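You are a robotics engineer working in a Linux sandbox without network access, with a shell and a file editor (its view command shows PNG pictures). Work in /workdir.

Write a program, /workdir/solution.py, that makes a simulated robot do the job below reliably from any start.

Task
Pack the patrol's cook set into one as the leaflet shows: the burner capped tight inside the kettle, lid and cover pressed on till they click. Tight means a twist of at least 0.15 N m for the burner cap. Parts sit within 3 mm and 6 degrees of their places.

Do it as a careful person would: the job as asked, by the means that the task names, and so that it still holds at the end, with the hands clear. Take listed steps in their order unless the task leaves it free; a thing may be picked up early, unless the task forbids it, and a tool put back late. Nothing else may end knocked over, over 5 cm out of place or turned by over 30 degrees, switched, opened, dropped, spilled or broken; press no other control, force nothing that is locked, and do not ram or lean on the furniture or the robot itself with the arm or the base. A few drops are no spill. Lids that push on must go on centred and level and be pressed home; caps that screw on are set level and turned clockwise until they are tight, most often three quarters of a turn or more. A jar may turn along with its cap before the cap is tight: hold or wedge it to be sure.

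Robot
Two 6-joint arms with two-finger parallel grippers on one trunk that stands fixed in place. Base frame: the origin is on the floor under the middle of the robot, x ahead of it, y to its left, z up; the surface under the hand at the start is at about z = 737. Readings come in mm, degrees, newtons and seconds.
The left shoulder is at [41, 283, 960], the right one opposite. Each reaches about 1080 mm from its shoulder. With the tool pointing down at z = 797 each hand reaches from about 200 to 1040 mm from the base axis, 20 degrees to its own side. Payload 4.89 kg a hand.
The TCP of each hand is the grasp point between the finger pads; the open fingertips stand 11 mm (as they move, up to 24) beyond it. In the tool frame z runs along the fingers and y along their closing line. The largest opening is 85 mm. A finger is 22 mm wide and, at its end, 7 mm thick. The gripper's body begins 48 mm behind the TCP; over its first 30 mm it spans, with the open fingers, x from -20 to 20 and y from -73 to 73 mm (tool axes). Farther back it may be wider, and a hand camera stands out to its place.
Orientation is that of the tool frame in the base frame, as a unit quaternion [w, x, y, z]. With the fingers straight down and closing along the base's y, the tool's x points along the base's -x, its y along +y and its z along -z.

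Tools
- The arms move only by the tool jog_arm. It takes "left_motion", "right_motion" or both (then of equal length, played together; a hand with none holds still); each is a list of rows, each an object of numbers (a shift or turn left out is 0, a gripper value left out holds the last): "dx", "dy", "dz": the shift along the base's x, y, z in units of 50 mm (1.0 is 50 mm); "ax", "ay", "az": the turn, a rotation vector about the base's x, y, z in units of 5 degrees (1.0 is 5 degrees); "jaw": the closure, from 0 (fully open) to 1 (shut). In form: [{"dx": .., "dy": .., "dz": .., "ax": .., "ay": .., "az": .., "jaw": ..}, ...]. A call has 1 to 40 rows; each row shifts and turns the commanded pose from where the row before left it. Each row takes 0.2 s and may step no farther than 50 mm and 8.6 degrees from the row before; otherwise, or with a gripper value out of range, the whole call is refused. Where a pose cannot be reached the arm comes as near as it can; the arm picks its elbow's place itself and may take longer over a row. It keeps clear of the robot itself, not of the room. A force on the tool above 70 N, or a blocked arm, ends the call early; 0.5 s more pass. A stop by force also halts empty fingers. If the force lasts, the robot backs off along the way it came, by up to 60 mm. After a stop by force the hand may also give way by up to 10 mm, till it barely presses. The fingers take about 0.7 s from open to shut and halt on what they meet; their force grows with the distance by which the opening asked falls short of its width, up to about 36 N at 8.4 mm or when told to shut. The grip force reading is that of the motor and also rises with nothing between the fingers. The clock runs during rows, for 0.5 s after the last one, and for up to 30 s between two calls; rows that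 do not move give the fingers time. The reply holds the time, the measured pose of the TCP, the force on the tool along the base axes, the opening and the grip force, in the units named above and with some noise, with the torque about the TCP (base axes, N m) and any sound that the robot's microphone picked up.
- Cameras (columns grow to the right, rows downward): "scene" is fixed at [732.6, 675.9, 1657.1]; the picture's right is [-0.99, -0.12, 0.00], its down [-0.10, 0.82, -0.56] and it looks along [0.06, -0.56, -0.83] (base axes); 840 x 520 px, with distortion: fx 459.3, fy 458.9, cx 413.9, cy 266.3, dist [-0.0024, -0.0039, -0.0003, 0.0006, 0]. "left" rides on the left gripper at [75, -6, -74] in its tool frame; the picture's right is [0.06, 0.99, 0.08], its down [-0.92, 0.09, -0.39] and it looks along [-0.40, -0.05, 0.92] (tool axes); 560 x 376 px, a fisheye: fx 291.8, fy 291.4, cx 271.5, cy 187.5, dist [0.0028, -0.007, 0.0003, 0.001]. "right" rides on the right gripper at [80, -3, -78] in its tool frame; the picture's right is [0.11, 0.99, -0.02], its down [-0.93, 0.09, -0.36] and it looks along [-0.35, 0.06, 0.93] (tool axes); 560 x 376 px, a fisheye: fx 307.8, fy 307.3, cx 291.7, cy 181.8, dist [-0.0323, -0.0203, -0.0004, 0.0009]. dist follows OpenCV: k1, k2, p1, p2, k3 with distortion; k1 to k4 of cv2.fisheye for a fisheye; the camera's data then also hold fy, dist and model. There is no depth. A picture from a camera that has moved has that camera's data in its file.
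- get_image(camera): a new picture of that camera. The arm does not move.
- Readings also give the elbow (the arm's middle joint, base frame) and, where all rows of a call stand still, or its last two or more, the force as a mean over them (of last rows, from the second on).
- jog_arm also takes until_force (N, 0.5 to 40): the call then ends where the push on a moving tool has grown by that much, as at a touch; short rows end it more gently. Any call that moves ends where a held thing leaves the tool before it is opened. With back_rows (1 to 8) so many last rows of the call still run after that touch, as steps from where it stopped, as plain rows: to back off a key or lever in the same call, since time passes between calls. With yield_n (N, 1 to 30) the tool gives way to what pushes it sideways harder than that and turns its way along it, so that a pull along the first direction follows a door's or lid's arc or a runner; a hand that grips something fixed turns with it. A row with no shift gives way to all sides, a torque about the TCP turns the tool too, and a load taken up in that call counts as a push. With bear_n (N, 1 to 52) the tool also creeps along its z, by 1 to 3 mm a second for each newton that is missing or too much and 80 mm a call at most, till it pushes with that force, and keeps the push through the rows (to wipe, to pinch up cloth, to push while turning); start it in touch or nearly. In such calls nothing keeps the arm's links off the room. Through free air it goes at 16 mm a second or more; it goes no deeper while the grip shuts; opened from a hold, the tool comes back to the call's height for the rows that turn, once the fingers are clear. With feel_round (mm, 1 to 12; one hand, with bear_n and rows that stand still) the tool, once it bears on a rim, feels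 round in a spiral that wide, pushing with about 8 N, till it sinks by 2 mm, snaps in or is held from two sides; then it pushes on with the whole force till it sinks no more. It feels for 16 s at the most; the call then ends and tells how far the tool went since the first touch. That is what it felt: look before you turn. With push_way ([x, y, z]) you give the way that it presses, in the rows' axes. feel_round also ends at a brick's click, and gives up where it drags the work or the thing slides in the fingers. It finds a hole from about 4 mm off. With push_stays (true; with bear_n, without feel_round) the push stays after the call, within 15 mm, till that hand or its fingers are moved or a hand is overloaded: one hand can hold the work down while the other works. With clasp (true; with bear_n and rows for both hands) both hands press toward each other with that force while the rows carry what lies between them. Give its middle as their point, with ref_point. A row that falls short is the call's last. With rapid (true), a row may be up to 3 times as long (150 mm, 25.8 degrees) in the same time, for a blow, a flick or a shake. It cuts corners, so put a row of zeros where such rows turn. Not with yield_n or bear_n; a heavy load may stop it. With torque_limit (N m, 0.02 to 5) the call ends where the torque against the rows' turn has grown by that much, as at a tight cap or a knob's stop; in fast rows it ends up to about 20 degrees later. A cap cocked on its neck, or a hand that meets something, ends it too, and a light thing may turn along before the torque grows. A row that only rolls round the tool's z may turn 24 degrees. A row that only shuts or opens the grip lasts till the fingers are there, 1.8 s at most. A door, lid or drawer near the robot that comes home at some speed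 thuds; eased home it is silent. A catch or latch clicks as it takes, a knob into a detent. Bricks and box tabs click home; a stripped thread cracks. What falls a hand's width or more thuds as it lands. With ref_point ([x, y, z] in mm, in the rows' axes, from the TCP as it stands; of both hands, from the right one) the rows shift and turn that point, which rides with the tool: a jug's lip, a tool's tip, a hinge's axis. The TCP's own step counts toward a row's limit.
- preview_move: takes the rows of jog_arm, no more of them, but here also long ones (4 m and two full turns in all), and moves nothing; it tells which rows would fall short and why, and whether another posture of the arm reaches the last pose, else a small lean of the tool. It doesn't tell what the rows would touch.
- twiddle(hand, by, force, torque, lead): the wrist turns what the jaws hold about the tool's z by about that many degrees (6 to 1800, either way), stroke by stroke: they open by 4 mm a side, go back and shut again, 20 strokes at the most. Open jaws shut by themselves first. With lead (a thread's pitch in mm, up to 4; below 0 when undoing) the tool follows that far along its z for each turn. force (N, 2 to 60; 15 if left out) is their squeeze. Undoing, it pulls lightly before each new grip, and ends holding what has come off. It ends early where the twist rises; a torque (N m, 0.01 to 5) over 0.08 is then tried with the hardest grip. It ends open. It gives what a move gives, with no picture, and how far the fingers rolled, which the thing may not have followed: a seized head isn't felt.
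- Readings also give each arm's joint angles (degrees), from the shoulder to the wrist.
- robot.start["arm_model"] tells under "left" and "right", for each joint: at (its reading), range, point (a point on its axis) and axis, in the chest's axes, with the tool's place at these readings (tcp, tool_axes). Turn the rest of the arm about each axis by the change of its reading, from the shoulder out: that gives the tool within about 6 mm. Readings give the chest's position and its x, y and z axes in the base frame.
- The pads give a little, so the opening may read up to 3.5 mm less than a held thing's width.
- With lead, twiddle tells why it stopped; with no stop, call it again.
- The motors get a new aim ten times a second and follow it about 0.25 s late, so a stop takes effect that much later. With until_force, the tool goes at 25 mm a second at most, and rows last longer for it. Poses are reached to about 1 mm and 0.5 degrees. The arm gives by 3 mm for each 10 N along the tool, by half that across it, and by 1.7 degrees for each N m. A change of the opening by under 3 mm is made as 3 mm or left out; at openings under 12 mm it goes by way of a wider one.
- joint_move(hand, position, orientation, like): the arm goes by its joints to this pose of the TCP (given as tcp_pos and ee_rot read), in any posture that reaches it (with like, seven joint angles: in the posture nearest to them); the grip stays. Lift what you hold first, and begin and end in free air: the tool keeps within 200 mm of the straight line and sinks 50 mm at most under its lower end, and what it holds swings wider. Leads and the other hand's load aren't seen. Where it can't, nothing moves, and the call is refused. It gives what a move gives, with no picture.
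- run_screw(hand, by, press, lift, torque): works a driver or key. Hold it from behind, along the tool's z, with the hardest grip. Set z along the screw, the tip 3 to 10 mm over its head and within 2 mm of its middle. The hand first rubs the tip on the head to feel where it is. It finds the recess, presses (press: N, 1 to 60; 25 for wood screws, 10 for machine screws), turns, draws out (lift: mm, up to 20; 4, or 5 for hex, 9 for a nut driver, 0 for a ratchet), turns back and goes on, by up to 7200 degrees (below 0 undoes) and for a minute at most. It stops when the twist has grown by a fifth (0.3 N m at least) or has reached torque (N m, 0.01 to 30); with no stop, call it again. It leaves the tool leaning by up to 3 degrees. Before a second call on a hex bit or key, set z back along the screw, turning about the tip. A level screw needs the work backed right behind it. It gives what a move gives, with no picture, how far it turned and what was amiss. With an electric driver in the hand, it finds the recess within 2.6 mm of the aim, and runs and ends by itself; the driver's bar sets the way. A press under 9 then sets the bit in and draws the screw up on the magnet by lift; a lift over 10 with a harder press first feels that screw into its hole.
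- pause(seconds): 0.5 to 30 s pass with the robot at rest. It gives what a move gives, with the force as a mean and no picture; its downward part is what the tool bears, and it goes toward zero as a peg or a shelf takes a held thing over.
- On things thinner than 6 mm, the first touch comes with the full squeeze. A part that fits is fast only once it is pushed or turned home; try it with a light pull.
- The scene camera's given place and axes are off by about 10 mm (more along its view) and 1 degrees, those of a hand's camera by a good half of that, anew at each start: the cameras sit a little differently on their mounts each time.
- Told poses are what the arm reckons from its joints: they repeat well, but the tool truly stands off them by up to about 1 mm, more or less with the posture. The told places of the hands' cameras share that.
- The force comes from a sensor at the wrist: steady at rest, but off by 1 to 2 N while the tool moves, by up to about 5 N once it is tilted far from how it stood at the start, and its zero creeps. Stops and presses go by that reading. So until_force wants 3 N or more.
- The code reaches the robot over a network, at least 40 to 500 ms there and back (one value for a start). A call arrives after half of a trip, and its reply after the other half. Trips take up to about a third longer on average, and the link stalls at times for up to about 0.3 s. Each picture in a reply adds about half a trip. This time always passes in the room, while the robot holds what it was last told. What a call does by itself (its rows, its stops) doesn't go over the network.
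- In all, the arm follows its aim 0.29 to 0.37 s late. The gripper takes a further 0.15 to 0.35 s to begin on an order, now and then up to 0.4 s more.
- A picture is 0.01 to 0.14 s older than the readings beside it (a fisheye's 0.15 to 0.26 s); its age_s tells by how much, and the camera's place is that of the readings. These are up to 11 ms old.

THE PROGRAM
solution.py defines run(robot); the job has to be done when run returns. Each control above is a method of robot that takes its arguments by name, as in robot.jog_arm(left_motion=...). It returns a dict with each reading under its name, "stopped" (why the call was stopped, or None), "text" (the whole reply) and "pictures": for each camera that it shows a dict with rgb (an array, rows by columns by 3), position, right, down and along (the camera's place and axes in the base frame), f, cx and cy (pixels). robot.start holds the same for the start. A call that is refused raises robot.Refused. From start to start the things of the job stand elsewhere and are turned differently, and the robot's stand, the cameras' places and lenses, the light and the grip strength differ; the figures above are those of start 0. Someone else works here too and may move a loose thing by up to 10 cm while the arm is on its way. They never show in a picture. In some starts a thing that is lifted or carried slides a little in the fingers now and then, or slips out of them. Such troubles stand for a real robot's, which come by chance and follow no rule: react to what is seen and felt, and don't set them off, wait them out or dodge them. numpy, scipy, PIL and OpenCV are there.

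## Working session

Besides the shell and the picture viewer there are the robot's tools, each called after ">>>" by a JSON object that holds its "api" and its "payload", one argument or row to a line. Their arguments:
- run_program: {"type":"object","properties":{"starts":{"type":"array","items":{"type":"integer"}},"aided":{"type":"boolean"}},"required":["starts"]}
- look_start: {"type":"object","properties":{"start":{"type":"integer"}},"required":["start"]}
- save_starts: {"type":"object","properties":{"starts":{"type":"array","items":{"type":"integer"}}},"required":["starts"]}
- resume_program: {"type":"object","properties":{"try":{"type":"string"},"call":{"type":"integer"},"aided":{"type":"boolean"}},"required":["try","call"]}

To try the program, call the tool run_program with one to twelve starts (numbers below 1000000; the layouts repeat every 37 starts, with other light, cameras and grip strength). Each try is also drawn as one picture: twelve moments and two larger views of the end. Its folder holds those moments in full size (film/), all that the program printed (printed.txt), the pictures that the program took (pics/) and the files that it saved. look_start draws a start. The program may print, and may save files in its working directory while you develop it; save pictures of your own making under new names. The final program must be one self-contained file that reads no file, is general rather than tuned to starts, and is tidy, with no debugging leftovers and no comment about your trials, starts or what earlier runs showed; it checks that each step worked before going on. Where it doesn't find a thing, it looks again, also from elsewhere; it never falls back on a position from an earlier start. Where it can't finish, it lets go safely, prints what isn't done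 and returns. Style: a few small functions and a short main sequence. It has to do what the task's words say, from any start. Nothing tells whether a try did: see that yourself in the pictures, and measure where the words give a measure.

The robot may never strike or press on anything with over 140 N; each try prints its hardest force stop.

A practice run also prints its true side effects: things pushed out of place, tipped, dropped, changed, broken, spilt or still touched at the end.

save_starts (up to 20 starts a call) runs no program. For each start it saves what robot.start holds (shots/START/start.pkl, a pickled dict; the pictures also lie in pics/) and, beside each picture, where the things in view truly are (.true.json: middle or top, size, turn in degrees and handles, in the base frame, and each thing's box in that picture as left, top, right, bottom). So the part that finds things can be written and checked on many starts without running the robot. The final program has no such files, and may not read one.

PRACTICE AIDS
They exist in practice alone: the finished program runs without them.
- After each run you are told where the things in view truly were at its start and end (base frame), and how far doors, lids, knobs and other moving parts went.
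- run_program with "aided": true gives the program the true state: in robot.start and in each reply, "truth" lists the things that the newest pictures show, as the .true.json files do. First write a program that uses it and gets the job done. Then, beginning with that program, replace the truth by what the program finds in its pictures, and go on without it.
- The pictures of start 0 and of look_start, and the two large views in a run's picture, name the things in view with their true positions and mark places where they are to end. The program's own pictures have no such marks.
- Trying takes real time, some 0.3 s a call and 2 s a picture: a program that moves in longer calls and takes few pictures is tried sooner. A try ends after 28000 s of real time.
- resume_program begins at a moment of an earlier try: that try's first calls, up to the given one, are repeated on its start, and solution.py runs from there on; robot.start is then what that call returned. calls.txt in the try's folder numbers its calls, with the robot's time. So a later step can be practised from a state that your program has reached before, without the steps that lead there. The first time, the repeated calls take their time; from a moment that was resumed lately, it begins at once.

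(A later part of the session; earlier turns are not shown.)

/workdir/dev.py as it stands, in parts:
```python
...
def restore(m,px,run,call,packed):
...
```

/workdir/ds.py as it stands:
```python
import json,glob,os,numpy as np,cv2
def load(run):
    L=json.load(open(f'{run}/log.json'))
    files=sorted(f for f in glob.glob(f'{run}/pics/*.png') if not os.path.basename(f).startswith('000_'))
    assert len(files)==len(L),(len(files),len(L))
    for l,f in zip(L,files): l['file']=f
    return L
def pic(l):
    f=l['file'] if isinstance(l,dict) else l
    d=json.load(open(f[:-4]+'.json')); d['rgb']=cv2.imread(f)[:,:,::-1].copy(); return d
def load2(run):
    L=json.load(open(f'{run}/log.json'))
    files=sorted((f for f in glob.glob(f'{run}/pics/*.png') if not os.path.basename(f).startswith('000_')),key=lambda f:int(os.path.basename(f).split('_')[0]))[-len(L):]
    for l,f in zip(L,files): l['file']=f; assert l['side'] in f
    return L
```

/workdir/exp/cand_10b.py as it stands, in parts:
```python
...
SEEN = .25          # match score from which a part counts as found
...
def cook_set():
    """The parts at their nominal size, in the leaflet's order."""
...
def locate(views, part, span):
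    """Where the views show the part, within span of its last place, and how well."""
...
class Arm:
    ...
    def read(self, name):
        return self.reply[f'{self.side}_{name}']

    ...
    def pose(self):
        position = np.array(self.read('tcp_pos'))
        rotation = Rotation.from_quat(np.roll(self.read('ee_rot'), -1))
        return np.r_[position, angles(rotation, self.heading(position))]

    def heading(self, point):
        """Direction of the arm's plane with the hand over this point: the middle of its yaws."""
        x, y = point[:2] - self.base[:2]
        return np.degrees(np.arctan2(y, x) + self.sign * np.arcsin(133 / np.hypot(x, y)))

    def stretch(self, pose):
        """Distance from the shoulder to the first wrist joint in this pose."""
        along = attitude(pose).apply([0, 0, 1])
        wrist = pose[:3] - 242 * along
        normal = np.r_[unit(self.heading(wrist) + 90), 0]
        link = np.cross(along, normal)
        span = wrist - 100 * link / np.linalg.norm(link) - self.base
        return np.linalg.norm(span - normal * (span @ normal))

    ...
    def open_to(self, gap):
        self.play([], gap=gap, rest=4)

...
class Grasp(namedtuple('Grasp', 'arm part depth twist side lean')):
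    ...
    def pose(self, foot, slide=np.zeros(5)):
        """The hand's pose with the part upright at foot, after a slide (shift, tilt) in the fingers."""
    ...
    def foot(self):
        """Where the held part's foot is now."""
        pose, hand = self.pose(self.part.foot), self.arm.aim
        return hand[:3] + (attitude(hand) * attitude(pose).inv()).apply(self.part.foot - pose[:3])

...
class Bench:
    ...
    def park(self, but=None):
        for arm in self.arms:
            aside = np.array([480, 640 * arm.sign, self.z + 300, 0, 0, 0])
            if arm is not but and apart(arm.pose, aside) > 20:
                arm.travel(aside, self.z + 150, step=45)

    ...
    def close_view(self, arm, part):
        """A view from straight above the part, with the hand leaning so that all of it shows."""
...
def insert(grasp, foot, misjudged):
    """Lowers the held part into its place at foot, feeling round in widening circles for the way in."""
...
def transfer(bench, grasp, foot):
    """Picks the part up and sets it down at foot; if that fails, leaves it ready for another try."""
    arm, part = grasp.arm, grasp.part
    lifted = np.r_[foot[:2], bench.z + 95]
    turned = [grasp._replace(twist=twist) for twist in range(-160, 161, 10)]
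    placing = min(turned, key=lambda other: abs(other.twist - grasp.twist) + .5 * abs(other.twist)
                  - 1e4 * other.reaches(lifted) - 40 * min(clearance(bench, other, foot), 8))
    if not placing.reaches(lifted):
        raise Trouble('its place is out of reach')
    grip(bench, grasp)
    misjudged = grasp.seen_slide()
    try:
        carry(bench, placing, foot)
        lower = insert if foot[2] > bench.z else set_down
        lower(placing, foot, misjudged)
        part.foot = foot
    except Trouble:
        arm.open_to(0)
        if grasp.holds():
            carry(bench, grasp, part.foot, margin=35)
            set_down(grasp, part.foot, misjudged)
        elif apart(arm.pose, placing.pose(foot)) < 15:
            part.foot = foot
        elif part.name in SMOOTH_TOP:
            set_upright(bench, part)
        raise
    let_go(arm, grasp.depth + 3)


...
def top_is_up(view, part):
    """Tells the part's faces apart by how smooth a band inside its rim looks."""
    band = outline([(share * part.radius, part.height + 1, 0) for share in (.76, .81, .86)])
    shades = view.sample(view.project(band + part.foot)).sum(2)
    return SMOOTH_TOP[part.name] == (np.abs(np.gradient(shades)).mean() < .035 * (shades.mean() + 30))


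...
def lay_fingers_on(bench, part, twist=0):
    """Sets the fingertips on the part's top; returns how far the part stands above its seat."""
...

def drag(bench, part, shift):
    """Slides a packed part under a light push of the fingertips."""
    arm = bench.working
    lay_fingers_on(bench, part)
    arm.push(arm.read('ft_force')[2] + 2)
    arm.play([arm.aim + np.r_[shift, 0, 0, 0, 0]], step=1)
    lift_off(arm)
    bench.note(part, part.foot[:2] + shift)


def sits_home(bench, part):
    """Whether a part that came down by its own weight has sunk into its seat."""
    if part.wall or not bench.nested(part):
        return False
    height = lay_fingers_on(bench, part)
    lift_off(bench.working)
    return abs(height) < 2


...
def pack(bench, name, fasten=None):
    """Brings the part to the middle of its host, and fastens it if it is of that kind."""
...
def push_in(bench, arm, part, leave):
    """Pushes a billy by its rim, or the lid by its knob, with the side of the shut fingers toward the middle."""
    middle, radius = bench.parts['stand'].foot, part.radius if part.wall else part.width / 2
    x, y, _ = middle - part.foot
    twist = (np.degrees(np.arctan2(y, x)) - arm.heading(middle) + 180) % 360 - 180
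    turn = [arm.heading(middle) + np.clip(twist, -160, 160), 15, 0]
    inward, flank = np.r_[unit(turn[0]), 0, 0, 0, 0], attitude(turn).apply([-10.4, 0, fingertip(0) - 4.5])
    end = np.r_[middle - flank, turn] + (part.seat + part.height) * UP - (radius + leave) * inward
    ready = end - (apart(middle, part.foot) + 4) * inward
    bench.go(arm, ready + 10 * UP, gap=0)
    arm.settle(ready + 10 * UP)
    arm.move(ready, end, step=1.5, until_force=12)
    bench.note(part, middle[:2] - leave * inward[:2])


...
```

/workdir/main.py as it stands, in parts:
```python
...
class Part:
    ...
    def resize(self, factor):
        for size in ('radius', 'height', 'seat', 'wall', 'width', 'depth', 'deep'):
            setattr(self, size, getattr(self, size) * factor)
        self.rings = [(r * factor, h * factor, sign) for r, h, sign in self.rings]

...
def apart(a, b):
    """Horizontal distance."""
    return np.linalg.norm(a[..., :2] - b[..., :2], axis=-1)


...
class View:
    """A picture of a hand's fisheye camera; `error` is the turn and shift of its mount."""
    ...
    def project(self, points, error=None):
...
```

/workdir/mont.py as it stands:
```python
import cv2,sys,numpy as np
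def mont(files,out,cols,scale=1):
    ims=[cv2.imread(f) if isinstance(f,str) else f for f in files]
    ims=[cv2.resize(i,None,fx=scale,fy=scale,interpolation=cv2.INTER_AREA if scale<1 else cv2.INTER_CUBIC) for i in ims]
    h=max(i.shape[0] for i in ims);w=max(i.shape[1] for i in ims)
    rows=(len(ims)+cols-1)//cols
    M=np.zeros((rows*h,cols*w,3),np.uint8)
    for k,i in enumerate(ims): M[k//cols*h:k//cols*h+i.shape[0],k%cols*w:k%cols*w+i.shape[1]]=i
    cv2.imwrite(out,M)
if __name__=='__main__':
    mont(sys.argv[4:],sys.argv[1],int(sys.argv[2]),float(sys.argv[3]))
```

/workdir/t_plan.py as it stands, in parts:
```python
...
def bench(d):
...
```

>>> {"api": "run_program", "payload": {
  "starts": [211,220,221,222,223,224,225,226,227,228],
  "aided": true
}}

```text
start 211: the program ran to its end; ended at 1433 s after 635 calls; force stops 0; side effects: none; picture: runs/068_start211/film.png
truly, at the start (base frame, mm): cooker stand middle [901.0, -235.0, 762.0], turned -81.0 degrees; large billy middle [740.0, -51.0, 764.0], turned -101.0 degrees; medium billy middle [868.0, -473.0, 766.0], turned -87.0 degrees; small billy middle [1001.0, -42.0, 767.0], turned 67.0 degrees; camp kettle middle [717.0, -435.0, 767.0], turned 31.0 degrees; spirit burner middle [764.0, -322.0, 750.0], turned 170.0 degrees; flame ring middle [761.0, 176.0, 746.0], turned 1.0 degrees; simmer ring middle [856.0, 116.0, 744.0], turned 109.0 degrees; burner cap middle [745.0, -244.0, 747.0], turned 174.0 degrees; camp kettle lid middle [949.0, 222.0, 749.0], turned 140.0 degrees; cooker cover middle [678.0, -682.0, 775.0], turned -95.0 degrees
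truly, at the end (base frame, mm): cooker stand middle [757.0, -5.0, 762.0], turned -63.0 degrees; large billy middle [756.0, -6.0, 767.0], turned -97.0 degrees; medium billy middle [757.0, -5.0, 773.0], turned -54.0 degrees; small billy middle [757.0, -5.0, 779.0], turned 74.0 degrees; camp kettle middle [757.0, -5.0, 783.0], turned 63.0 degrees; camp kettle lid middle [757.0, -5.0, 819.0], turned 123.0 degrees; cooker cover middle [757.0, -5.0, 817.0], turned -39.0 degrees
8 looks; #593 [756.3  -6. ] la[0.2,-1.0] me[0.8,-0.1] sm[0.9,-0.0] li[0.6,-0.3] | true la[0,-1] me[1,0] sm[1,0] ke[1,0] bu[1,-1] fl[0,-1] si[1,-1]
END calls 635 pictures 167 time 1433 cpu 49

start 220: the program ran to its end; ended at 1080 s after 522 calls; force stops 0; side effects: none; picture: runs/068_start220/film.png
truly, at the start (base frame, mm): cooker stand middle [867.0, 30.0, 759.0], turned -91.0 degrees; large billy middle [770.0, -137.0, 761.0], turned -76.0 degrees; medium billy middle [946.0, -127.0, 762.0], turned -45.0 degrees; small billy middle [891.0, -361.0, 764.0], turned -79.0 degrees; camp kettle middle [881.0, 274.0, 764.0], turned 58.0 degrees; spirit burner middle [763.0, 494.0, 747.0], turned 137.0 degrees; flame ring middle [706.0, 36.0, 744.0], turned -118.0 degrees; simmer ring middle [723.0, -29.0, 742.0], turned 51.0 degrees; burner cap middle [624.0, 374.0, 745.0], turned 141.0 degrees; camp kettle lid middle [890.0, 419.0, 746.0], turned -132.0 degrees; cooker cover middle [698.0, 244.0, 772.0], turned -75.0 degrees
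truly, at the end (base frame, mm): cooker stand middle [698.0, 159.0, 759.0], turned -85.0 degrees; large billy middle [697.0, 160.0, 764.0], turned -54.0 degrees; cooker cover middle [698.0, 159.0, 813.0], turned -82.0 degrees
6 looks; #481 [697.  160.6] la[-0.1,-0.1] me[0.3,-0.5] sm[0.4,-0.5] li[0.5,-0.5] | true la[0,0] me[0,0] sm[0,0] ke[1,0] bu[0,0] fl[0,0] si[1,0]
END calls 522 pictures 150 time 1080 cpu 48

start 221: the program ran to its end; ended at 1248 s after 616 calls; force stops 0; side effects: none; picture: runs/068_start221/film.png
truly, at the start (base frame, mm): cooker stand middle [875.0, -165.0, 769.0], turned 152.0 degrees; large billy middle [663.0, -351.0, 771.0], turned -97.0 degrees; medium billy middle [825.0, -540.0, 773.0], turned -24.0 degrees; small billy middle [831.0, -368.0, 775.0], turned 46.0 degrees; camp kettle middle [722.0, 20.0, 775.0], turned -97.0 degrees; spirit burner middle [744.0, 203.0, 758.0], turned 87.0 degrees; flame ring middle [836.0, 26.0, 754.0], turned -19.0 degrees; simmer ring middle [865.0, 123.0, 752.0], turned -167.0 degrees; burner cap middle [662.0, -161.0, 755.0], turned -174.0 degrees; camp kettle lid middle [826.0, 297.0, 756.0], turned -118.0 degrees; cooker cover middle [997.0, 76.0, 782.0], turned -106.0 degrees
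truly, at the end (base frame, mm): cooker stand middle [704.0, -154.0, 769.0], turned 155.0 degrees; large billy middle [704.0, -154.0, 774.0], turned -81.0 degrees; cooker cover middle [704.0, -154.0, 822.0], turned -126.0 degrees
6 looks; #542 [ 704.6 -154.5] la[-0.1,-0.0] me[0.5,0.5] sm[0.1,-0.1] li[-0.8,-0.5] | true la[0,0] me[0,1] sm[0,0] ke[-1,0] bu[0,1] fl[0,1] si[0,0]
END calls 616 pictures 161 time 1248 cpu 48

start 222: the program ran to its end; ended at 1124 s after 532 calls; force stops 0; side effects: none; picture: runs/068_start222/film.png
truly, at the start (base frame, mm): cooker stand middle [830.0, -123.0, 762.0], turned 174.0 degrees; large billy middle [593.0, -305.0, 764.0], turned -10.0 degrees; medium billy middle [785.0, -321.0, 766.0], turned 9.0 degrees; small billy middle [608.0, -480.0, 768.0], turned -108.0 degrees; camp kettle middle [685.0, 145.0, 768.0], turned 54.0 degrees; spirit burner middle [810.0, 271.0, 750.0], turned 155.0 degrees; flame ring middle [607.0, 44.0, 746.0], turned 73.0 degrees; simmer ring middle [651.0, 293.0, 744.0], turned -120.0 degrees; burner cap middle [634.0, -87.0, 747.0], turned 114.0 degrees; camp kettle lid middle [864.0, 445.0, 749.0], turned -135.0 degrees; cooker cover middle [897.0, 126.0, 775.0], turned -99.0 degrees
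truly, at the end (base frame, mm): cooker stand middle [757.0, -21.0, 762.0], turned -176.0 degrees; large billy middle [757.0, -22.0, 768.0], turned 12.0 degrees; cooker cover middle [757.0, -21.0, 818.0], turned -108.0 degrees
582s #270 flame ring: the cover was not where it had been; trying again
6 looks; #463 [756.4 -21.2] la[0.6,-0.6] me[0.5,0.5] sm[0.9,-0.1] li[0.2,1.0] | true la[0,-1] me[0,0] sm[0,0] ke[0,0] bu[0,1] fl[-1,1] si[0,0]
END calls 532 pictures 158 time 1124 cpu 60

start 223: the program ran to its end; ended at 1494 s after 629 calls; force stops 0; side effects: none; picture: runs/068_start223/film.png
truly, at the start (base frame, mm): cooker stand middle [825.0, -261.0, 761.0], turned 163.0 degrees; large billy middle [668.0, -42.0, 763.0], turned -96.0 degrees; medium billy middle [797.0, -441.0, 765.0], turned 174.0 degrees; small billy middle [573.0, -434.0, 767.0], turned -69.0 degrees; camp kettle middle [651.0, -672.0, 767.0], turned -1.0 degrees; spirit burner middle [607.0, 191.0, 749.0], turned 55.0 degrees; flame ring middle [655.0, -197.0, 746.0], turned 63.0 degrees; simmer ring middle [746.0, 135.0, 744.0], turned -59.0 degrees; burner cap middle [879.0, -138.0, 747.0], turned -121.0 degrees; camp kettle lid middle [926.0, 213.0, 748.0], turned 75.0 degrees; cooker cover middle [841.0, 2.0, 774.0], turned -109.0 degrees
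truly, at the end (base frame, mm): cooker stand middle [578.0, -215.0, 761.0], turned 166.0 degrees; large billy middle [578.0, -215.0, 767.0], turned -110.0 degrees; cooker cover middle [578.0, -215.0, 816.0], turned -131.0 degrees
236s #84 stand: stopped in row 5 (right hand): the held thing left the tool; the commanded pose is now the measured one; trying again
408s #161 medium billy: stopped in row 5 (right hand): the held thing left the tool; the commanded pose is now the measured one; trying again
7 looks; #580 [ 577.5 -215.4] la[0.6,0.7] me[0.1,0.1] sm[-0.1,0.0] li[0.6,-0.0] | true la[1,0] me[1,0] sm[0,0] ke[1,0] bu[1,0] fl[2,1] si[1,0]
END calls 629 pictures 166 time 1494 cpu 49

start 224: the program ran to its end; ended at 1128 s after 534 calls; force stops 0; side effects: none; picture: runs/068_start224/film.png
truly, at the start (base frame, mm): cooker stand middle [780.0, -187.0, 759.0], turned -113.0 degrees; large billy middle [749.0, -401.0, 761.0], turned -92.0 degrees; medium billy middle [573.0, -368.0, 763.0], turned 66.0 degrees; small billy middle [612.0, 16.0, 765.0], turned -91.0 degrees; camp kettle middle [661.0, -565.0, 765.0], turned -12.0 degrees; spirit burner middle [648.0, -255.0, 748.0], turned 151.0 degrees; flame ring middle [1002.0, 139.0, 744.0], turned -132.0 degrees; simmer ring middle [559.0, -230.0, 743.0], turned 158.0 degrees; burner cap middle [610.0, 175.0, 746.0], turned -37.0 degrees; camp kettle lid middle [733.0, 226.0, 747.0], turned -100.0 degrees; cooker cover middle [782.0, 39.0, 772.0], turned -88.0 degrees
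truly, at the end (base frame, mm): cooker stand middle [698.0, -139.0, 759.0], turned -107.0 degrees; large billy middle [697.0, -140.0, 765.0], turned -70.0 degrees; cooker cover middle [698.0, -139.0, 814.0], turned -102.0 degrees
5 looks; #486 [ 697. -140.] la[-0.1,-0.5] me[0.2,-0.3] sm[0.3,-0.5] li[0.7,-0.2] | true la[0,0] me[0,0] sm[0,0] ke[1,0] bu[0,0] fl[0,0] si[0,0]
END calls 534 pictures 144 time 1128 cpu 47

start 225: the program ran to its end; ended at 1182 s after 523 calls; force stops 0; side effects: none; picture: runs/068_start225/film.png
truly, at the start (base frame, mm): cooker stand middle [790.0, 67.0, 770.0], turned 9.0 degrees; large billy middle [890.0, -166.0, 772.0], turned 96.0 degrees; medium billy middle [808.0, -398.0, 774.0], turned -14.0 degrees; small billy middle [623.0, -188.0, 776.0], turned 127.0 degrees; camp kettle middle [563.0, 193.0, 776.0], turned -83.0 degrees; spirit burner middle [584.0, 326.0, 759.0], turned -135.0 degrees; flame ring middle [618.0, 84.0, 755.0], turned 66.0 degrees; simmer ring middle [551.0, 525.0, 753.0], turned -75.0 degrees; burner cap middle [620.0, -42.0, 756.0], turned -10.0 degrees; camp kettle lid middle [684.0, 548.0, 757.0], turned 39.0 degrees; cooker cover middle [734.0, 332.0, 784.0], turned -86.0 degrees
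truly, at the end (base frame, mm): cooker stand middle [750.0, 19.0, 770.0], turned 1.0 degrees; large billy middle [750.0, 19.0, 776.0], turned 110.0 degrees; cooker cover middle [750.0, 19.0, 826.0], turned -110.0 degrees
169s #59 stand: it has moved; trying again
221s #90 stand: the stand was not where it had been; trying again
572s #229 kettle: the fingers met something; trying again
6 looks; #481 [750.4  18.7] la[0.2,0.4] me[0.8,-0.1] sm[-0.0,-0.6] li[1.3,0.1] | true la[0,0] me[1,0] sm[0,-1] ke[2,0] bu[2,0] fl[2,1] si[2,1]
END calls 523 pictures 160 time 1182 cpu 71

start 226: the program ran to its end; ended at 886 s after 358 calls; force stops 0; side effects: none; picture: runs/068_start226/film.png
truly, at the start (base frame, mm): cooker stand middle [830.0, 44.0, 757.0], turned -82.0 degrees; large billy middle [651.0, -156.0, 759.0], turned -90.0 degrees; medium billy middle [876.0, -165.0, 761.0], turned -118.0 degrees; small billy middle [861.0, 283.0, 763.0], turned -1.0 degrees; camp kettle middle [639.0, 243.0, 763.0], turned 109.0 degrees; spirit burner middle [625.0, 55.0, 745.0], turned -96.0 degrees; flame ring middle [657.0, 347.0, 741.0], turned -8.0 degrees; simmer ring middle [694.0, 460.0, 739.0], turned -73.0 degrees; burner cap middle [669.0, -32.0, 742.0], turned -157.0 degrees; camp kettle lid middle [849.0, 495.0, 744.0], turned -39.0 degrees; cooker cover middle [806.0, -478.0, 771.0], turned -112.0 degrees
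truly, at the end (base frame, mm): cooker stand middle [803.0, 18.0, 757.0], turned -85.0 degrees; large billy middle [802.0, 17.0, 763.0], turned -78.0 degrees; medium billy middle [803.0, 18.0, 769.0], turned -108.0 degrees; small billy middle [802.0, 18.0, 775.0], turned -19.0 degrees; camp kettle middle [802.0, 19.0, 779.0], turned 96.0 degrees; spirit burner middle [820.0, 34.0, 769.0], turned -88.0 degrees; flame ring middle [657.0, 347.0, 741.0], turned -8.0 degrees; simmer ring middle [694.0, 460.0, 739.0], turned -73.0 degrees; burner cap middle [669.0, -32.0, 742.0], turned -157.0 degrees; camp kettle lid middle [849.0, 495.0, 744.0], turned -39.0 degrees; cooker cover middle [806.0, -478.0, 771.0], turned -112.0 degrees
357s #134 medium billy: it came to rest 38 mm off its height; trying again
420s #166 medium billy: the medium billy was not where it had been; trying again
739s #299 burner: stopped in row 17 (left hand): the held thing left the tool; the commanded pose is now the measured one; trying again
854s #354 Stopped: not found upright on the table: burner. Not packed: burner, flame ring, cap, simmer ring, lid, cover.
4 looks; #250 [802.5  17.5] la[-0.2,-0.6] me[0.4,0.5] sm[-0.6,0.5] | true la[-1,-1] me[0,0] sm[-1,0]
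END calls 358 pictures 127 time 886 cpu 104

start 227: the program ran to its end; ended at 1417 s after 663 calls; force stops 0; side effects: none; picture: runs/068_start227/film.png
truly, at the start (base frame, mm): cooker stand middle [893.0, 184.0, 770.0], turned -169.0 degrees; large billy middle [642.0, 226.0, 771.0], turned -88.0 degrees; medium billy middle [749.0, -134.0, 773.0], turned -167.0 degrees; small billy middle [838.0, -273.0, 775.0], turned 162.0 degrees; camp kettle middle [793.0, 364.0, 775.0], turned 95.0 degrees; spirit burner middle [501.0, 527.0, 758.0], turned -176.0 degrees; flame ring middle [733.0, 150.0, 755.0], turned -95.0 degrees; simmer ring middle [751.0, 64.0, 753.0], turned 83.0 degrees; burner cap middle [612.0, 415.0, 756.0], turned -84.0 degrees; camp kettle lid middle [718.0, 506.0, 757.0], turned -42.0 degrees; cooker cover middle [925.0, -71.0, 782.0], turned -64.0 degrees
truly, at the end (base frame, mm): cooker stand middle [684.0, 34.0, 770.0], turned 176.0 degrees; large billy middle [683.0, 34.0, 775.0], turned -102.0 degrees; medium billy middle [684.0, 33.0, 781.0], turned -154.0 degrees; small billy middle [684.0, 34.0, 786.0], turned -174.0 degrees; camp kettle middle [685.0, 34.0, 790.0], turned 65.0 degrees; camp kettle lid middle [685.0, 34.0, 824.0], turned -82.0 degrees; cooker cover middle [684.0, 34.0, 823.0], turned -51.0 degrees
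246s #92 stand: stopped in row 6 (left hand): the held thing left the tool; the commanded pose is now the measured one; trying again
625s #265 kettle: the fingers met something; trying again
993s #442 simmer ring: it has moved; trying again
1046s #474 simmer ring: the simmer ring was not where it had been; trying again
6 looks; #598 [683.8  33.7] la[-0.2,-0.2] me[0.5,-0.5] sm[0.5,0.3] li[0.9,-0.3] | true la[-1,0] me[0,-1] sm[0,0] ke[1,0] bu[0,1] fl[1,1] si[0,0]
END calls 663 pictures 200 time 1417 cpu 80

start 228: the program ran to its end; ended at 1194 s after 551 calls; force stops 0; side effects: none; picture: runs/068_start228/film.png
truly, at the start (base frame, mm): cooker stand middle [799.0, 47.0, 763.0], turned 83.0 degrees; large billy middle [842.0, -166.0, 765.0], turned -86.0 degrees; medium billy middle [686.0, -359.0, 767.0], turned 4.0 degrees; small billy middle [628.0, -180.0, 769.0], turned -119.0 degrees; camp kettle middle [605.0, 250.0, 769.0], turned -177.0 degrees; spirit burner middle [585.0, 449.0, 752.0], turned -45.0 degrees; flame ring middle [576.0, 102.0, 748.0], turned 167.0 degrees; simmer ring middle [656.0, 51.0, 746.0], turned 82.0 degrees; burner cap middle [704.0, 545.0, 749.0], turned -119.0 degrees; camp kettle lid middle [866.0, 428.0, 751.0], turned -95.0 degrees; cooker cover middle [777.0, 285.0, 776.0], turned -109.0 degrees
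truly, at the end (base frame, mm): cooker stand middle [796.0, 18.0, 763.0], turned 76.0 degrees; large billy middle [796.0, 17.0, 769.0], turned -75.0 degrees; cooker cover middle [796.0, 18.0, 817.0], turned -128.0 degrees
165s #59 stand: it has moved; trying again
216s #90 stand: the stand was not where it had been; trying again
6 looks; #512 [796.2  17.2] la[0.8,-0.0] me[0.9,-0.2] sm[0.9,-0.4] li[1.0,-0.1] | true la[1,0] me[1,0] sm[1,0] ke[2,0] bu[2,-1] fl[1,0] si[2,0]
END calls 551 pictures 158 time 1194 cpu 70
```

```bash
cd /workdir && cp main.py solution.py
```

```text
(no output)
```

```bash
cd /workdir && grep -n -E "#(12[2-9]|13[0-4]|26[0-9]|27[0-1]) " runs/068_start226/trace.txt | sed 's/: */: /' | cut -c1-260; grep -n "seen_slide" runs/068_start226/trace.txt | grep "<" | grep true | sed 's/: */: /' | cut -c1-150; python3 - <<'E'
import json,glob,os,cv2,numpy as np
L=json.load(open('runs/068_start226/log.json'))
print(L[-1]['truth']['burner'])
F=sorted((f for f in glob.glob('runs/068_start226/pics/*.png') if not os.path.basename(f).startswith('000_')),key=lambda f:int(os.path.basename(f).split('_')[0]))
import main as m
from ds import pic
ims=[]
for f in F[-24:]:
    v=m.View(pic(f),np.zeros(6))
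    if m.apart(v.position,np.array([803,18]))<260:
        c=v.project(np.array([[803,18,790.]]))[0]; ims.append(cv2.resize(cv2.getRectSubPix(cv2.imread(f),(150,150),tuple(map(float,c))),(450,450),interpolation=cv2.INTER_CUBIC))
from mont import mont
mont(ims[:8],'v/a.png',4)
E
```

```text
318: #122 330.2s R 18 [-57.3, 187.0, 104.1, 0.2, 0.0, 13.3]   -> [828.4, -48.9, 904.1] F [0.3, -0.4, -1.5] Tz 0.02 gap 2.7  
322: #123 picture 45 right
326: #124 picture 46 right
330: #125 332.6s R 3 [2.2, 0.6, 0.0, -0.9, 3.9, 0.0]   -> [831.2, -48.3, 904.4] F [-0.1, 0.2, -1.2] Tz 0.01 gap 2.7  
331: #126 334.1s R 3 [-0.2, 0.1, -0.0, 0.0, 0.1, 0.0]   -> [831.2, -48.3, 904.1] F [-0.3, 0.4, -1.2] Tz 0.01 gap 2.7  
332: #127 335.6s R 3 [-0.2, 0.1, 0.1, -0.1, -0.1, -0.0]   -> [831.2, -48.3, 904.2] F [-0.4, 0.4, -1.1] Tz 0.01 gap 2.7  
333: #128 337.1s R 3 [-0.2, 0.1, 0.1, -0.1, -0.1, -0.0]   -> [831.2, -48.2, 904.2] F [-0.6, 0.3, -1.5] Tz 0.01 gap 2.7  
334: #129 338.7s R 3 [-0.2, 0.0, 0.1, -0.1, -0.1, -0.0]   -> [830.3, -48.3, 905.0] F [0.0, -0.2, -1.1] Tz 0.0 gap 2.7  
335: #130 343.6s R 38 [0.2, 0.1, -84.6, 0.2, 0.2, 0.0]  {'until_force': 3.5} -> [830.9, -47.9, 858.5] F [0.1, 0.0, -1.2] Tz 0.0 gap 2.7 STOP stopped in row 20 (right hand): the force on the tool changed by as much as was asked; the 
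338: #131 345.3s R 4 [0, 0, 0, 0, 0, 0] [0.0]  -> [830.8, -47.8, 858.6] F [0.0, -0.2, -1.1] Tz 0.0 gap 2.7  
340: #132 349.6s R 17 [55.1, -187.7, 66.1, 0.9, -3.6, -13.2]   -> [885.2, -235.8, 925.1] F [0.0, 0.4, -1.2] Tz 0.04 gap 2.4  
345: #133 picture 47 right
348: #134 357.2s R 40 [0.3, 0.1, -99.7, 0.0, -0.2, -0.0]  {'until_force': 3.5} -> [885.5, -235.7, 844.5] F [0.3, 0.2, 0.4] Tz -0.01 gap 0.0 STOP stopped in row 33 (right hand): the held thing left the tool; the commanded pose is now th 
710: #260 663.2s L 7 [-0.1, -0.2, -15.2, 0.0, 0.1, -0.1]  {'until_force': 3.5} -> [636.1, 197.2, 809.2] F [-0.3, -0.7, -0.5] Tz 0.0 gap 15.6  
711: #261 664.7s L 3 [-0.1, -0.3, -0.2, 0.0, 0.1, -0.1]   -> [636.1, 195.8, 808.9] F [-0.4, -1.0, 0.0] Tz 0.01 gap 15.6  
712: #262 666.2s L 3 [-0.1, 0.4, -0.0, 0.1, -0.2, 0.2]   -> [636.0, 197.0, 809.0] F [0.2, -0.1, 0.1] Tz 0.01 gap 15.6  
713: #263 667.7s L 3 [-0.1, -0.2, -0.1, 0.0, 0.1, -0.1]   -> [635.9, 197.0, 809.0] F [0.1, -0.1, 0.1] Tz 0.0 gap 15.6  
714: #264 669.2s L 3 [-0.0, -0.2, -0.1, 0.0, 0.1, -0.1]   -> [635.7, 195.9, 808.6] F [0.6, 0.3, -0.3] Tz 0.01 gap 15.6  
715: #265 670.7s L 3 [0.1, 0.3, 0.1, -0.2, -0.2, 0.2]   -> [635.7, 196.1, 808.7] F [0.0, 0.4, -0.6] Tz 0.01 gap 15.6  
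716: #266 673.0s L 4 [0, 0, 0, 0, 0, 0] [0.0]  -> [635.7, 196.0, 808.7] F [-0.4, 0.0, -0.6] Tz 0.01 gap 4.4  
719: #267 picture 94 left
722: #268 678.9s L 22 [151.4, -221.8, 108.9, 0.1, -0.2, -15.1]   -> [787.1, -25.0, 917.4] F [-1.0, 0.6, -1.9] Tz -0.01 gap 4.1  
726: #269 picture 95 left
730: #270 picture 96 left
734: #271 681.4s L 3 [-0.5, -0.6, 0.0, 1.3, -0.8, 0.0]   -> [786.2, -25.5, 917.4] F [-1.4, -0.1, -2.1] Tz 0.0 gap 4.1  
139: < seen_slide [-0.16, 0.11, 0.49, 0.18, 0.21] true [830.0, 44.0, 757.0] tilt 0 z [732.0, 782.0]
147: < seen_slide [-0.0, 0.23, 0.59, -0.37, 0.25] true [803.0, 18.0, 842.0] tilt 1 z [816.0, 868.0]
209: < seen_slide [0.53, -0.0, 0.5, -0.52, -0.05] true [651.0, -156.0, 759.0] tilt 0 z [732.0, 786.0]
216: < seen_slide [0.79, 0.22, 1.21, 0.3, -0.16] true [802.0, 17.0, 855.0] tilt 1 z [826.0, 884.0]
220: < seen_slide [0.8, 0.23, 1.22, 0.3, -0.2] true [802.0, 17.0, 855.0] tilt 1 z [826.0, 884.0]
316: < seen_slide [0.01, 0.18, 0.02, -0.66, -0.02] true [876.0, -165.0, 761.0] tilt 0 z [732.0, 790.0]
323: < seen_slide [0.21, 0.07, 4.49, 0.21, -3.71] true [804.0, 14.0, 849.0] tilt 7 z [808.0, 891.0]
327: < seen_slide [0.16, 0.16, 4.86, -0.1, -3.91] true [804.0, 14.0, 849.0] tilt 7 z [808.0, 891.0]
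346: < seen_slide [-0.05, 0.19, -0.66, 0.33, 0.17] true [878.0, -189.0, 844.0] tilt 31 z [766.0, 921.0]
470: < seen_slide [-0.05, 0.28, 0.75, -0.23, 0.16] true [878.0, -176.0, 761.0] tilt 0 z [732.0, 790.0]
477: < seen_slide [-0.08, 0.17, 0.66, 0.31, 0.12] true [802.0, 18.0, 864.0] tilt 1 z [834.0, 894.0]
481: < seen_slide [-0.09, 0.18, 0.68, 0.32, 0.12] true [802.0, 18.0, 864.0] tilt 1 z [834.0, 894.0]
580: < seen_slide [-0.03, -0.08, -1.09, 0.4, -0.06] true [862.0, 282.0, 763.0] tilt 0 z [732.0, 794.0]
587: < seen_slide [0.08, -0.13, -0.62, -0.04, -0.08] true [802.0, 18.0, 872.0] tilt 0 z [841.0, 903.0]
591: < seen_slide [0.07, -0.13, -0.62, -0.05, -0.08] true [802.0, 18.0, 872.0] tilt 0 z [841.0, 903.0]
720: < seen_slide [-0.0, 0.19, -0.34, -0.33, -0.09] true [639.0, 243.0, 763.0] tilt 0 z [732.0, 794.0]
727: < seen_slide [-0.19, 0.09, 1.25, 1.1, 0.2] true [803.0, 19.0, 869.0] tilt 1 z [837.0, 901.0]
731: < seen_slide [-0.22, 0.09, 1.1, 1.13, 0.25] true [803.0, 19.0, 869.0] tilt 1 z [837.0, 901.0]
805: < seen_slide [0.14, 0.07, 0.23, -0.2, -1.02] true [625.0, 55.0, 745.0] tilt 0 z [732.0, 758.0]
{'name': 'spirit burner', 'centre': [820.0, 34.0, 769.0], 'size': [49.0, 49.0, 26.0], 'yaw': -88.0, 'tilt': 0, 'foot_top_z': [756.0, 782.0]}
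```

View /workdir/v/a.png

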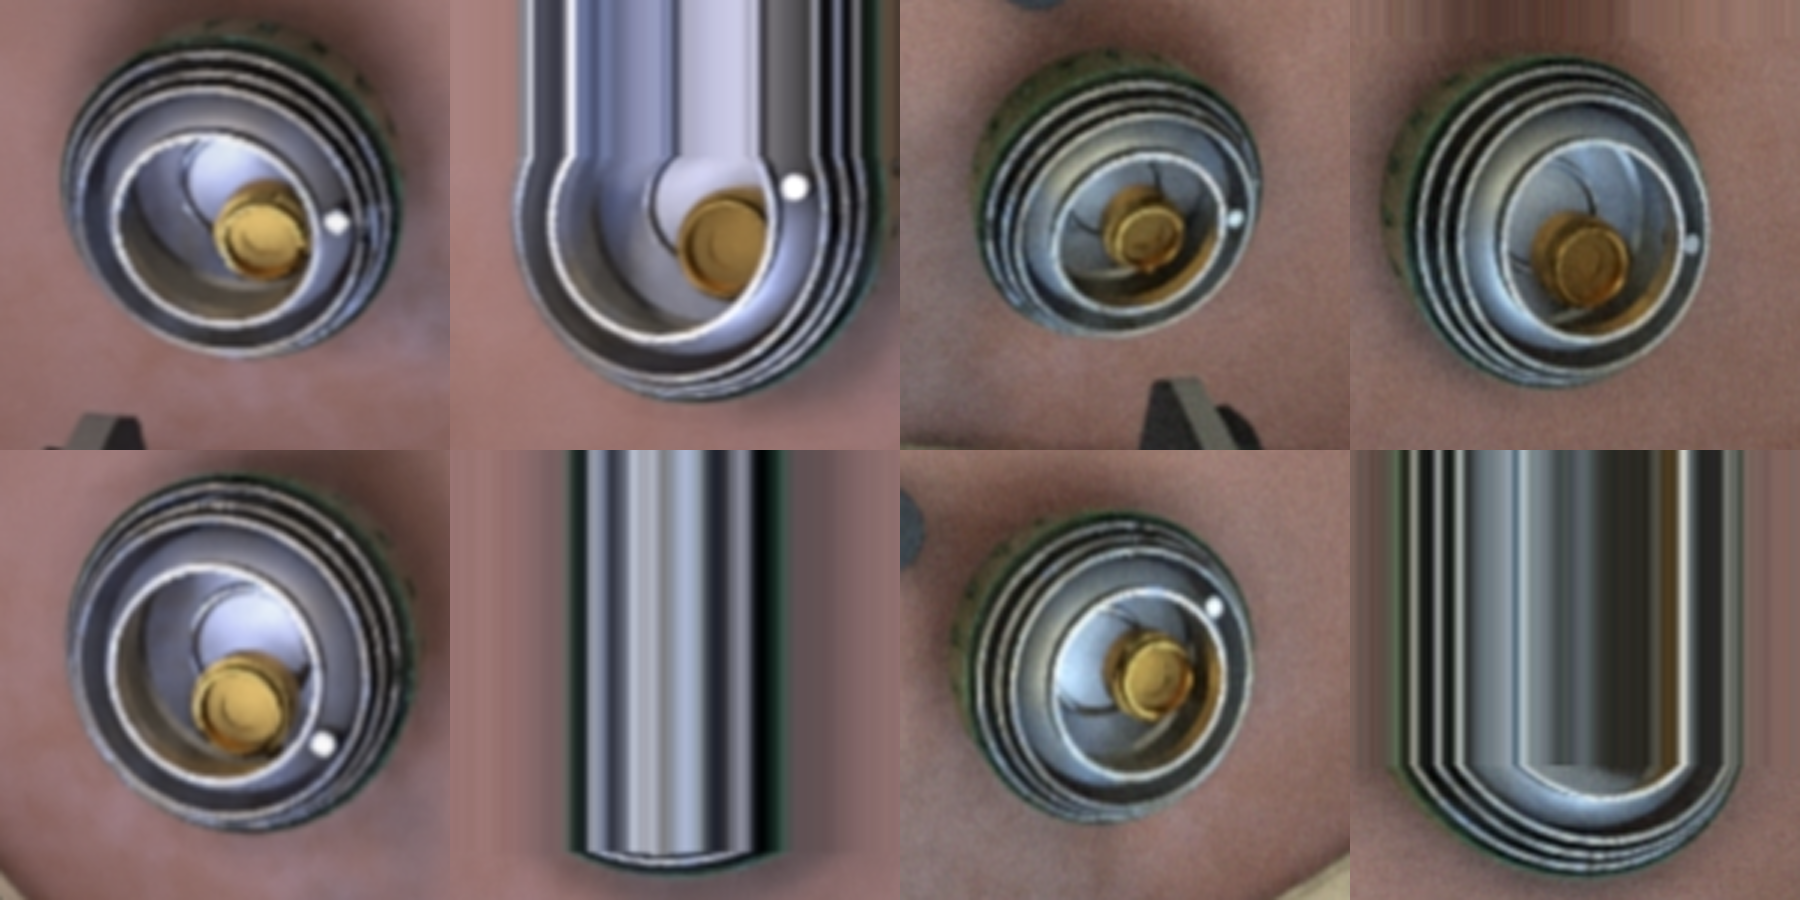

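```bash
cd /workdir && python3 - <<'E'
s=open('exp/cand_10b.py').read()
def sub(a,b,n=1):
    global s
    assert s.count(a)==n,(a,s.count(a)); s=s.replace(a,b)
sub('''    def stretch(self, pose):''','''    def twist_along(self, start, end):
        """The yaw from the heading, within the wrist's range, that best points from start to end."""
        x, y = end[:2] - start[:2]
        return np.clip((np.degrees(np.arctan2(y, x)) - self.heading(end) + 180) % 360 - 180, -160, 160)

    def stretch(self, pose):''')
sub('''    x, y, _ = middle - part.foot
    twist = (np.degrees(np.arctan2(y, x)) - arm.heading(middle) + 180) % 360 - 180
    turn = [arm.heading(middle) + np.clip(twist, -160, 160), 15, 0]
''','''    turn = [arm.heading(middle) + arm.twist_along(part.foot, middle), 15, 0]
''')
sub('''def drag(bench, part, shift):
    """Slides a packed part under a light push of the fingertips."""
    arm = bench.working
    lay_fingers_on(bench, part)
''','''def drag(bench, part, shift, twist=0):
    """Slides a part in the kettle under a light push of the fingertips."""
    arm = bench.working
    lay_fingers_on(bench, part, twist)
''')
sub('''def sits_home(bench, part):''','''def found_in_kettle(bench, part):
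    """Whether the lost part is the burner and stands in the kettle; if so, it is slid into its recess."""
    arm, kettle = bench.working, bench.parts['kettle']
    if part.name != 'burner' or kettle not in bench.stack:
        return False
    view = bench.close_view(arm, kettle)
    stray = replace(part, width=0, foot=np.r_[kettle.foot[:2], bench.z + part.seat + 5])
    stray.foot[:2], score = locate([view], stray, 30)
    if score < SEEN or not top_is_up(view, stray):
        return False
    drag(bench, stray, (kettle.foot - stray.foot)[:2], arm.twist_along(stray.foot, kettle.foot))
    return True


def sits_home(bench, part):''')
sub("        elif apart(arm.pose, placing.pose(foot)) < 15:","        elif found_in_kettle(bench, part) or apart(arm.pose, placing.pose(foot)) < 15:")
open('cand.py','w').write(s)
E
cat > exp/bk.py <<'E'
import sys,json
sys.path.insert(0,'/workdir')
import dev, numpy as np
def body(m,px):
    b=dev.restore(m,px,'068_start226',299,5); p=b.parts['burner']; b.working.open_to(0)
    print('found',m.found_in_kettle(b,p)); p.foot=np.r_[b.parts['kettle'].foot[:2],b.z+p.seat]
    m.pack(b,'burner'); print(px.T['burner'],px.T['kettle']); m.pack(b,'flame ring'); print(px.T['flame ring']); b.park()
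def run(robot): dev.run(robot,'/workdir/cand.py',body=body)
E
cp exp/bk.py solution.py
cat > t_ink.py <<'E'
import glob,json,numpy as np,cand as m
from dataclasses import replace
from ds import load,pic
out=[]
for d in sorted(glob.glob('runs/06[28]_*')+glob.glob('runs/056_*')+glob.glob('runs/02[4-9]_*')):
    try: L=load(d)
    except Exception: continue
    for l in L:
        if l['ctx'] and l['ctx'][0].startswith('pack(burner') and l['ctx'][-1].startswith('close_view') and '<kettle' in l['ctx'][-1]:
            c=l['cal']; p=m.cook_set()[5]; p.resize(c['scale']); p.foot=np.r_[c['feet']['kettle'][:2],c['z']+p.seat+5]
            out.append(round(float(m.locate([m.View(pic(l),np.array(c['err']))],p,30)[1]),2)); break
print('empty kettle scores',len(out),sorted(out)[-12:])
E
python3 t_ink.py
```

```text
empty kettle scores 47 [-0.03, -0.02, -0.01, -0.0, 0.01, 0.03, 0.05, 0.05, 0.07, 0.08, 0.1, 0.17]
```

>>> {"api": "resume_program", "payload": {
  "try": "068_start226",
  "call": 299,
  "aided": true
}}

```text
start 226: the program ran to its end; ended at 927 s after 94 calls; force stops 0; side effects: none; picture: runs/069_start226/film.png
truly, at the start (base frame, mm): cooker stand middle [830.0, 44.0, 757.0], turned -82.0 degrees; large billy middle [651.0, -156.0, 759.0], turned -90.0 degrees; medium billy middle [876.0, -165.0, 761.0], turned -118.0 degrees; small billy middle [861.0, 283.0, 763.0], turned -1.0 degrees; camp kettle middle [639.0, 243.0, 763.0], turned 109.0 degrees; spirit burner middle [625.0, 55.0, 745.0], turned -96.0 degrees; flame ring middle [657.0, 347.0, 741.0], turned -8.0 degrees; simmer ring middle [694.0, 460.0, 739.0], turned -73.0 degrees; burner cap middle [669.0, -32.0, 742.0], turned -157.0 degrees; camp kettle lid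 middle [849.0, 495.0, 744.0], turned -39.0 degrees; cooker cover middle [806.0, -478.0, 771.0], turned -112.0 degrees
truly, at the end (base frame, mm): cooker stand middle [803.0, 18.0, 757.0], turned -85.0 degrees; large billy middle [802.0, 17.0, 763.0], turned -78.0 degrees; medium billy middle [803.0, 18.0, 769.0], turned -108.0 degrees; small billy middle [802.0, 18.0, 775.0], turned -19.0 degrees; camp kettle middle [800.0, 16.0, 779.0], turned 96.0 degrees; spirit burner middle [800.0, 16.0, 765.0], turned -85.0 degrees; flame ring middle [800.0, 16.0, 777.0], turned -34.0 degrees; simmer ring middle [694.0, 460.0, 739.0], turned -73.0 degrees; burner cap middle [669.0, -32.0, 742.0], turned -157.0 degrees; camp kettle lid middle [849.0, 495.0, 744.0], turned -39.0 degrees; cooker cover middle [806.0, -478.0, 771.0], turned -112.0 degrees
found True
{'name': 'spirit burner', 'centre': [800.0, 16.0, 765.0], 'size': [49.0, 49.0, 26.0], 'yaw': -85.0, 'tilt': 0, 'foot_top_z': [752.0, 778.0]} {'name': 'camp kettle', 'centre': [800.0, 16.0, 779.0], 'size': [123.0, 123.0, 61.0], 'yaw': 96.0, 'tilt': 0, 'foot_top_z': [748.0, 809.0]}
{'name': 'flame ring', 'centre': [800.0, 16.0, 777.0], 'size': [34.0, 32.0, 18.0], 'yaw': -34.0, 'tilt': 0, 'foot_top_z': [768.0, 786.0]}
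END calls 92 pictures 23 time 927 cpu 1
```

```bash
cd /workdir && cp main.py solution.py; sed 's/^ *//' runs/$(ls runs | tail -1)/trace.txt | cut -c1-190 | head -60
```

```text
#1 742.0s L 4 [0, 0, 0, 0, 0, 0] [0.0]  -> [802.1, 19.1, 850.4] F [-0.1, 0.7, 0.0] Tz 0.0 gap 0.0  
> found_in_kettle(<burner [624.9, 54.7, 732.4]>)
> close_view(left, <kettle [803.4, 18.9, 748.2]>)
#2 746.7s L 14 [46.1, 41.8, 21.8, -2.1, 12.1, 59.9] [85.0]  -> [848.4, 61.1, 872.4] F [0.4, -0.2, 1.1] Tz -0.02 gap 85.2  
#3 picture 1 left
< close_view  
> locate([], <burner [803.4, 18.9, 757.2]>, 30)
< locate [[820.72, 34.1],0.51] ERR [0.7, 0.1] tilt 0 z [756.0, 782.0]
> top_is_up(<burner [820.7, 34.1, 757.2]>)
< top_is_up True 
> drag(<burner [820.7, 34.1, 757.2]>, [-17.36, -15.25], -119.42)
> lay_fingers_on(<burner [820.7, 34.1, 757.2]>, -119.42)
> confirm(left, <burner [820.7, 34.1, 757.2]>)
> close_view(left, <burner [820.7, 34.1, 757.2]>)
#4 749.3s L 6 [28.1, 26.8, -32.3, 6.6, -7.5, 1.3] [85.0]  -> [876.6, 88.0, 839.9] F [-0.6, -0.3, 0.2] Tz 0.01 gap 85.2  
#5 picture 2 left
< close_view  
> locate([], <burner [820.7, 34.1, 757.2]>, 8)
< locate [[820.51, 34.33],0.50] ERR [0.5, 0.3] tilt 0 z [756.0, 782.0]
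< confirm  
#6 756.1s L 27 [-56.0, -53.6, -24.6, -1.4, -1.4, -179.5] [0.0]  -> [821.2, 35.2, 815.7] F [-0.3, -0.4, -0.2] Tz 0.0 gap 0.0  
#7 757.5s L 3 [-0.3, -0.4, -0.2, -0.1, 0.0, -0.1]   -> [820.3, 34.8, 815.7] F [0.0, -0.5, -0.8] Tz 0.01 gap 0.0  
#8 759.0s L 3 [0.1, -0.2, -0.2, 0.1, 0.0, 0.2]   -> [820.3, 34.8, 815.7] F [-0.7, -0.6, -0.7] Tz 0.01 gap 0.0  
#9 760.6s L 3 [0.1, -0.2, -0.2, 0.1, 0.0, 0.2]   -> [820.7, 33.9, 815.0] F [0.0, -0.2, -0.1] Tz 0.02 gap 0.0  
#10 762.1s L 3 [-0.1, 0.2, 0.2, -0.1, 0.0, -0.1]   -> [820.7, 33.9, 815.0] F [-0.1, -0.2, -0.1] Tz 0.02 gap 0.0  
#11 763.6s L 3 [-0.1, 0.2, 0.2, -0.1, 0.0, -0.1]   -> [820.5, 35.0, 815.0] F [-0.2, -0.5, -0.5] Tz 0.01 gap 0.0  
#12 767.8s L 16 [0.0, -0.3, -22.8, 0.1, 0.0, 0.1]  {'until_force': 3.5} -> [820.9, 34.0, 795.7] F [0.0, -0.5, 0.5] Tz 0.01 gap 0.0 STOP stopped in row 16 (left hand): the force on the tool c
< lay_fingers_on -5.64 
#13 769.2s L 3 [-0.1, 0.0, -0.8, 0.0, 0.0, 0.0]   -> [820.9, 34.0, 795.6] F [0.2, -0.4, 2.3] Tz 0.02 gap 0.0  
#14 770.8s L 3 [-0.0, 0.0, -0.1, 0.0, 0.0, 0.0]   -> [820.9, 34.0, 795.6] F [-0.1, -0.4, 2.2] Tz 0.02 gap 0.0  
#15 776.9s L 26 [-17.4, -15.2, 0.0, 0.0, 0.0, 0.0]   -> [803.6, 19.8, 794.5] F [0.0, -0.3, 1.1] Tz 0.0 gap 0.0  
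> lift_off(left)
#16 778.4s L 3 [0.1, -0.0, 0.4, 0.0, 0.0, 0.0]   -> [803.7, 19.9, 794.5] F [0.0, -0.2, 0.7] Tz -0.01 gap 0.0  
#17 779.9s L 3 [0.1, -0.0, 0.4, 0.0, 0.0, 0.0]   -> [803.8, 20.0, 795.8] F [0.2, -0.3, -0.5] Tz -0.01 gap 0.0  
#18 781.8s L 5 [0.0, 0.0, 8.0, 0.0, 0.0, 0.0]   -> [803.8, 19.8, 803.0] F [0.4, -0.2, -0.5] Tz -0.02 gap 0.0  
< lift_off  
< drag  
< found_in_kettle True 
> pack(burner)
> persist(<burner [803.4, 18.9, 752.2]>)
> sits_home(<burner [803.4, 18.9, 752.2]>)
> lay_fingers_on(<burner [803.4, 18.9, 752.2]>)
> confirm(left, <burner [803.4, 18.9, 752.2]>)
> close_view(left, <burner [803.4, 18.9, 752.2]>)
#19 787.9s L 26 [71.7, 29.1, 37.4, 1.4, 1.1, 158.3] [85.0]  -> [874.9, 49.0, 840.7] F [0.0, -0.7, 0.2] Tz -0.01 gap 85.2  
#20 picture 3 left
< close_view  
> locate([], <burner [803.4, 18.9, 752.2]>, 8)
< locate [[803.28, 19.58],0.49] ERR [-0.7, -0.4] tilt 5 z [751.0, 783.0]
< confirm  
#21 791.2s L 10 [-71.9, -29.4, -25.5, 0.1, -2.3, -40.1] [18.1]  -> [802.9, 20.0, 815.3] F [0.3, 0.4, 0.1] Tz 0.01 gap 18.0  
#22 792.7s L 3 [0.2, -0.2, -0.1, 0.1, 0.0, -0.1]   -> [802.9, 20.0, 815.3] F [0.6, 0.4, 0.1] Tz 0.0 gap 18.0  
#23 794.2s L 3 [0.2, -0.2, -0.1, 0.1, 0.0, -0.1]   -> [804.2, 19.3, 815.3] F [-0.2, 0.8, -0.3] Tz 0.0 gap 18.0  
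#24 795.7s L 3 [-0.5, 0.1, -0.1, -0.1, -0.0, -0.1]   -> [802.8, 20.1, 815.1] F [0.3, -0.2, -0.6] Tz 0.01 gap 18.0  
#25 797.2s L 3 [0.2, -0.3, 0.0, -0.1, -0.0, 0.1]   -> [803.0, 19.1, 815.3] F [0.3, -0.8, -0.7] Tz 0.0 gap 18.0  
#26 798.7s L 3 [0.1, 0.2, -0.1, 0.1, 0.1, 0.1]   -> [802.9, 19.1, 815.3] F [0.2, -0.9, -0.7] Tz 0.0 gap 18.0  
#27 801.1s L 16 [0.2, 0.2, -23.1, 0.1, 0.1, 0.1]  {'until_force': 3.5} -> [804.2, 19.6, 805.1] F [-0.3, -0.3, 1.1] Tz 0.01 gap 18.0 STOP stopped in row 8 (left hand): the force on the tool c
< lay_fingers_on 3.90 
> lift_off(left)
#28 802.6s L 3 [0.1, -0.0, 0.4, 0.0, 0.0, 0.0]   -> [804.3, 19.7, 805.2] F [-0.1, -0.3, 1.2] Tz 0.0 gap 18.0  
```

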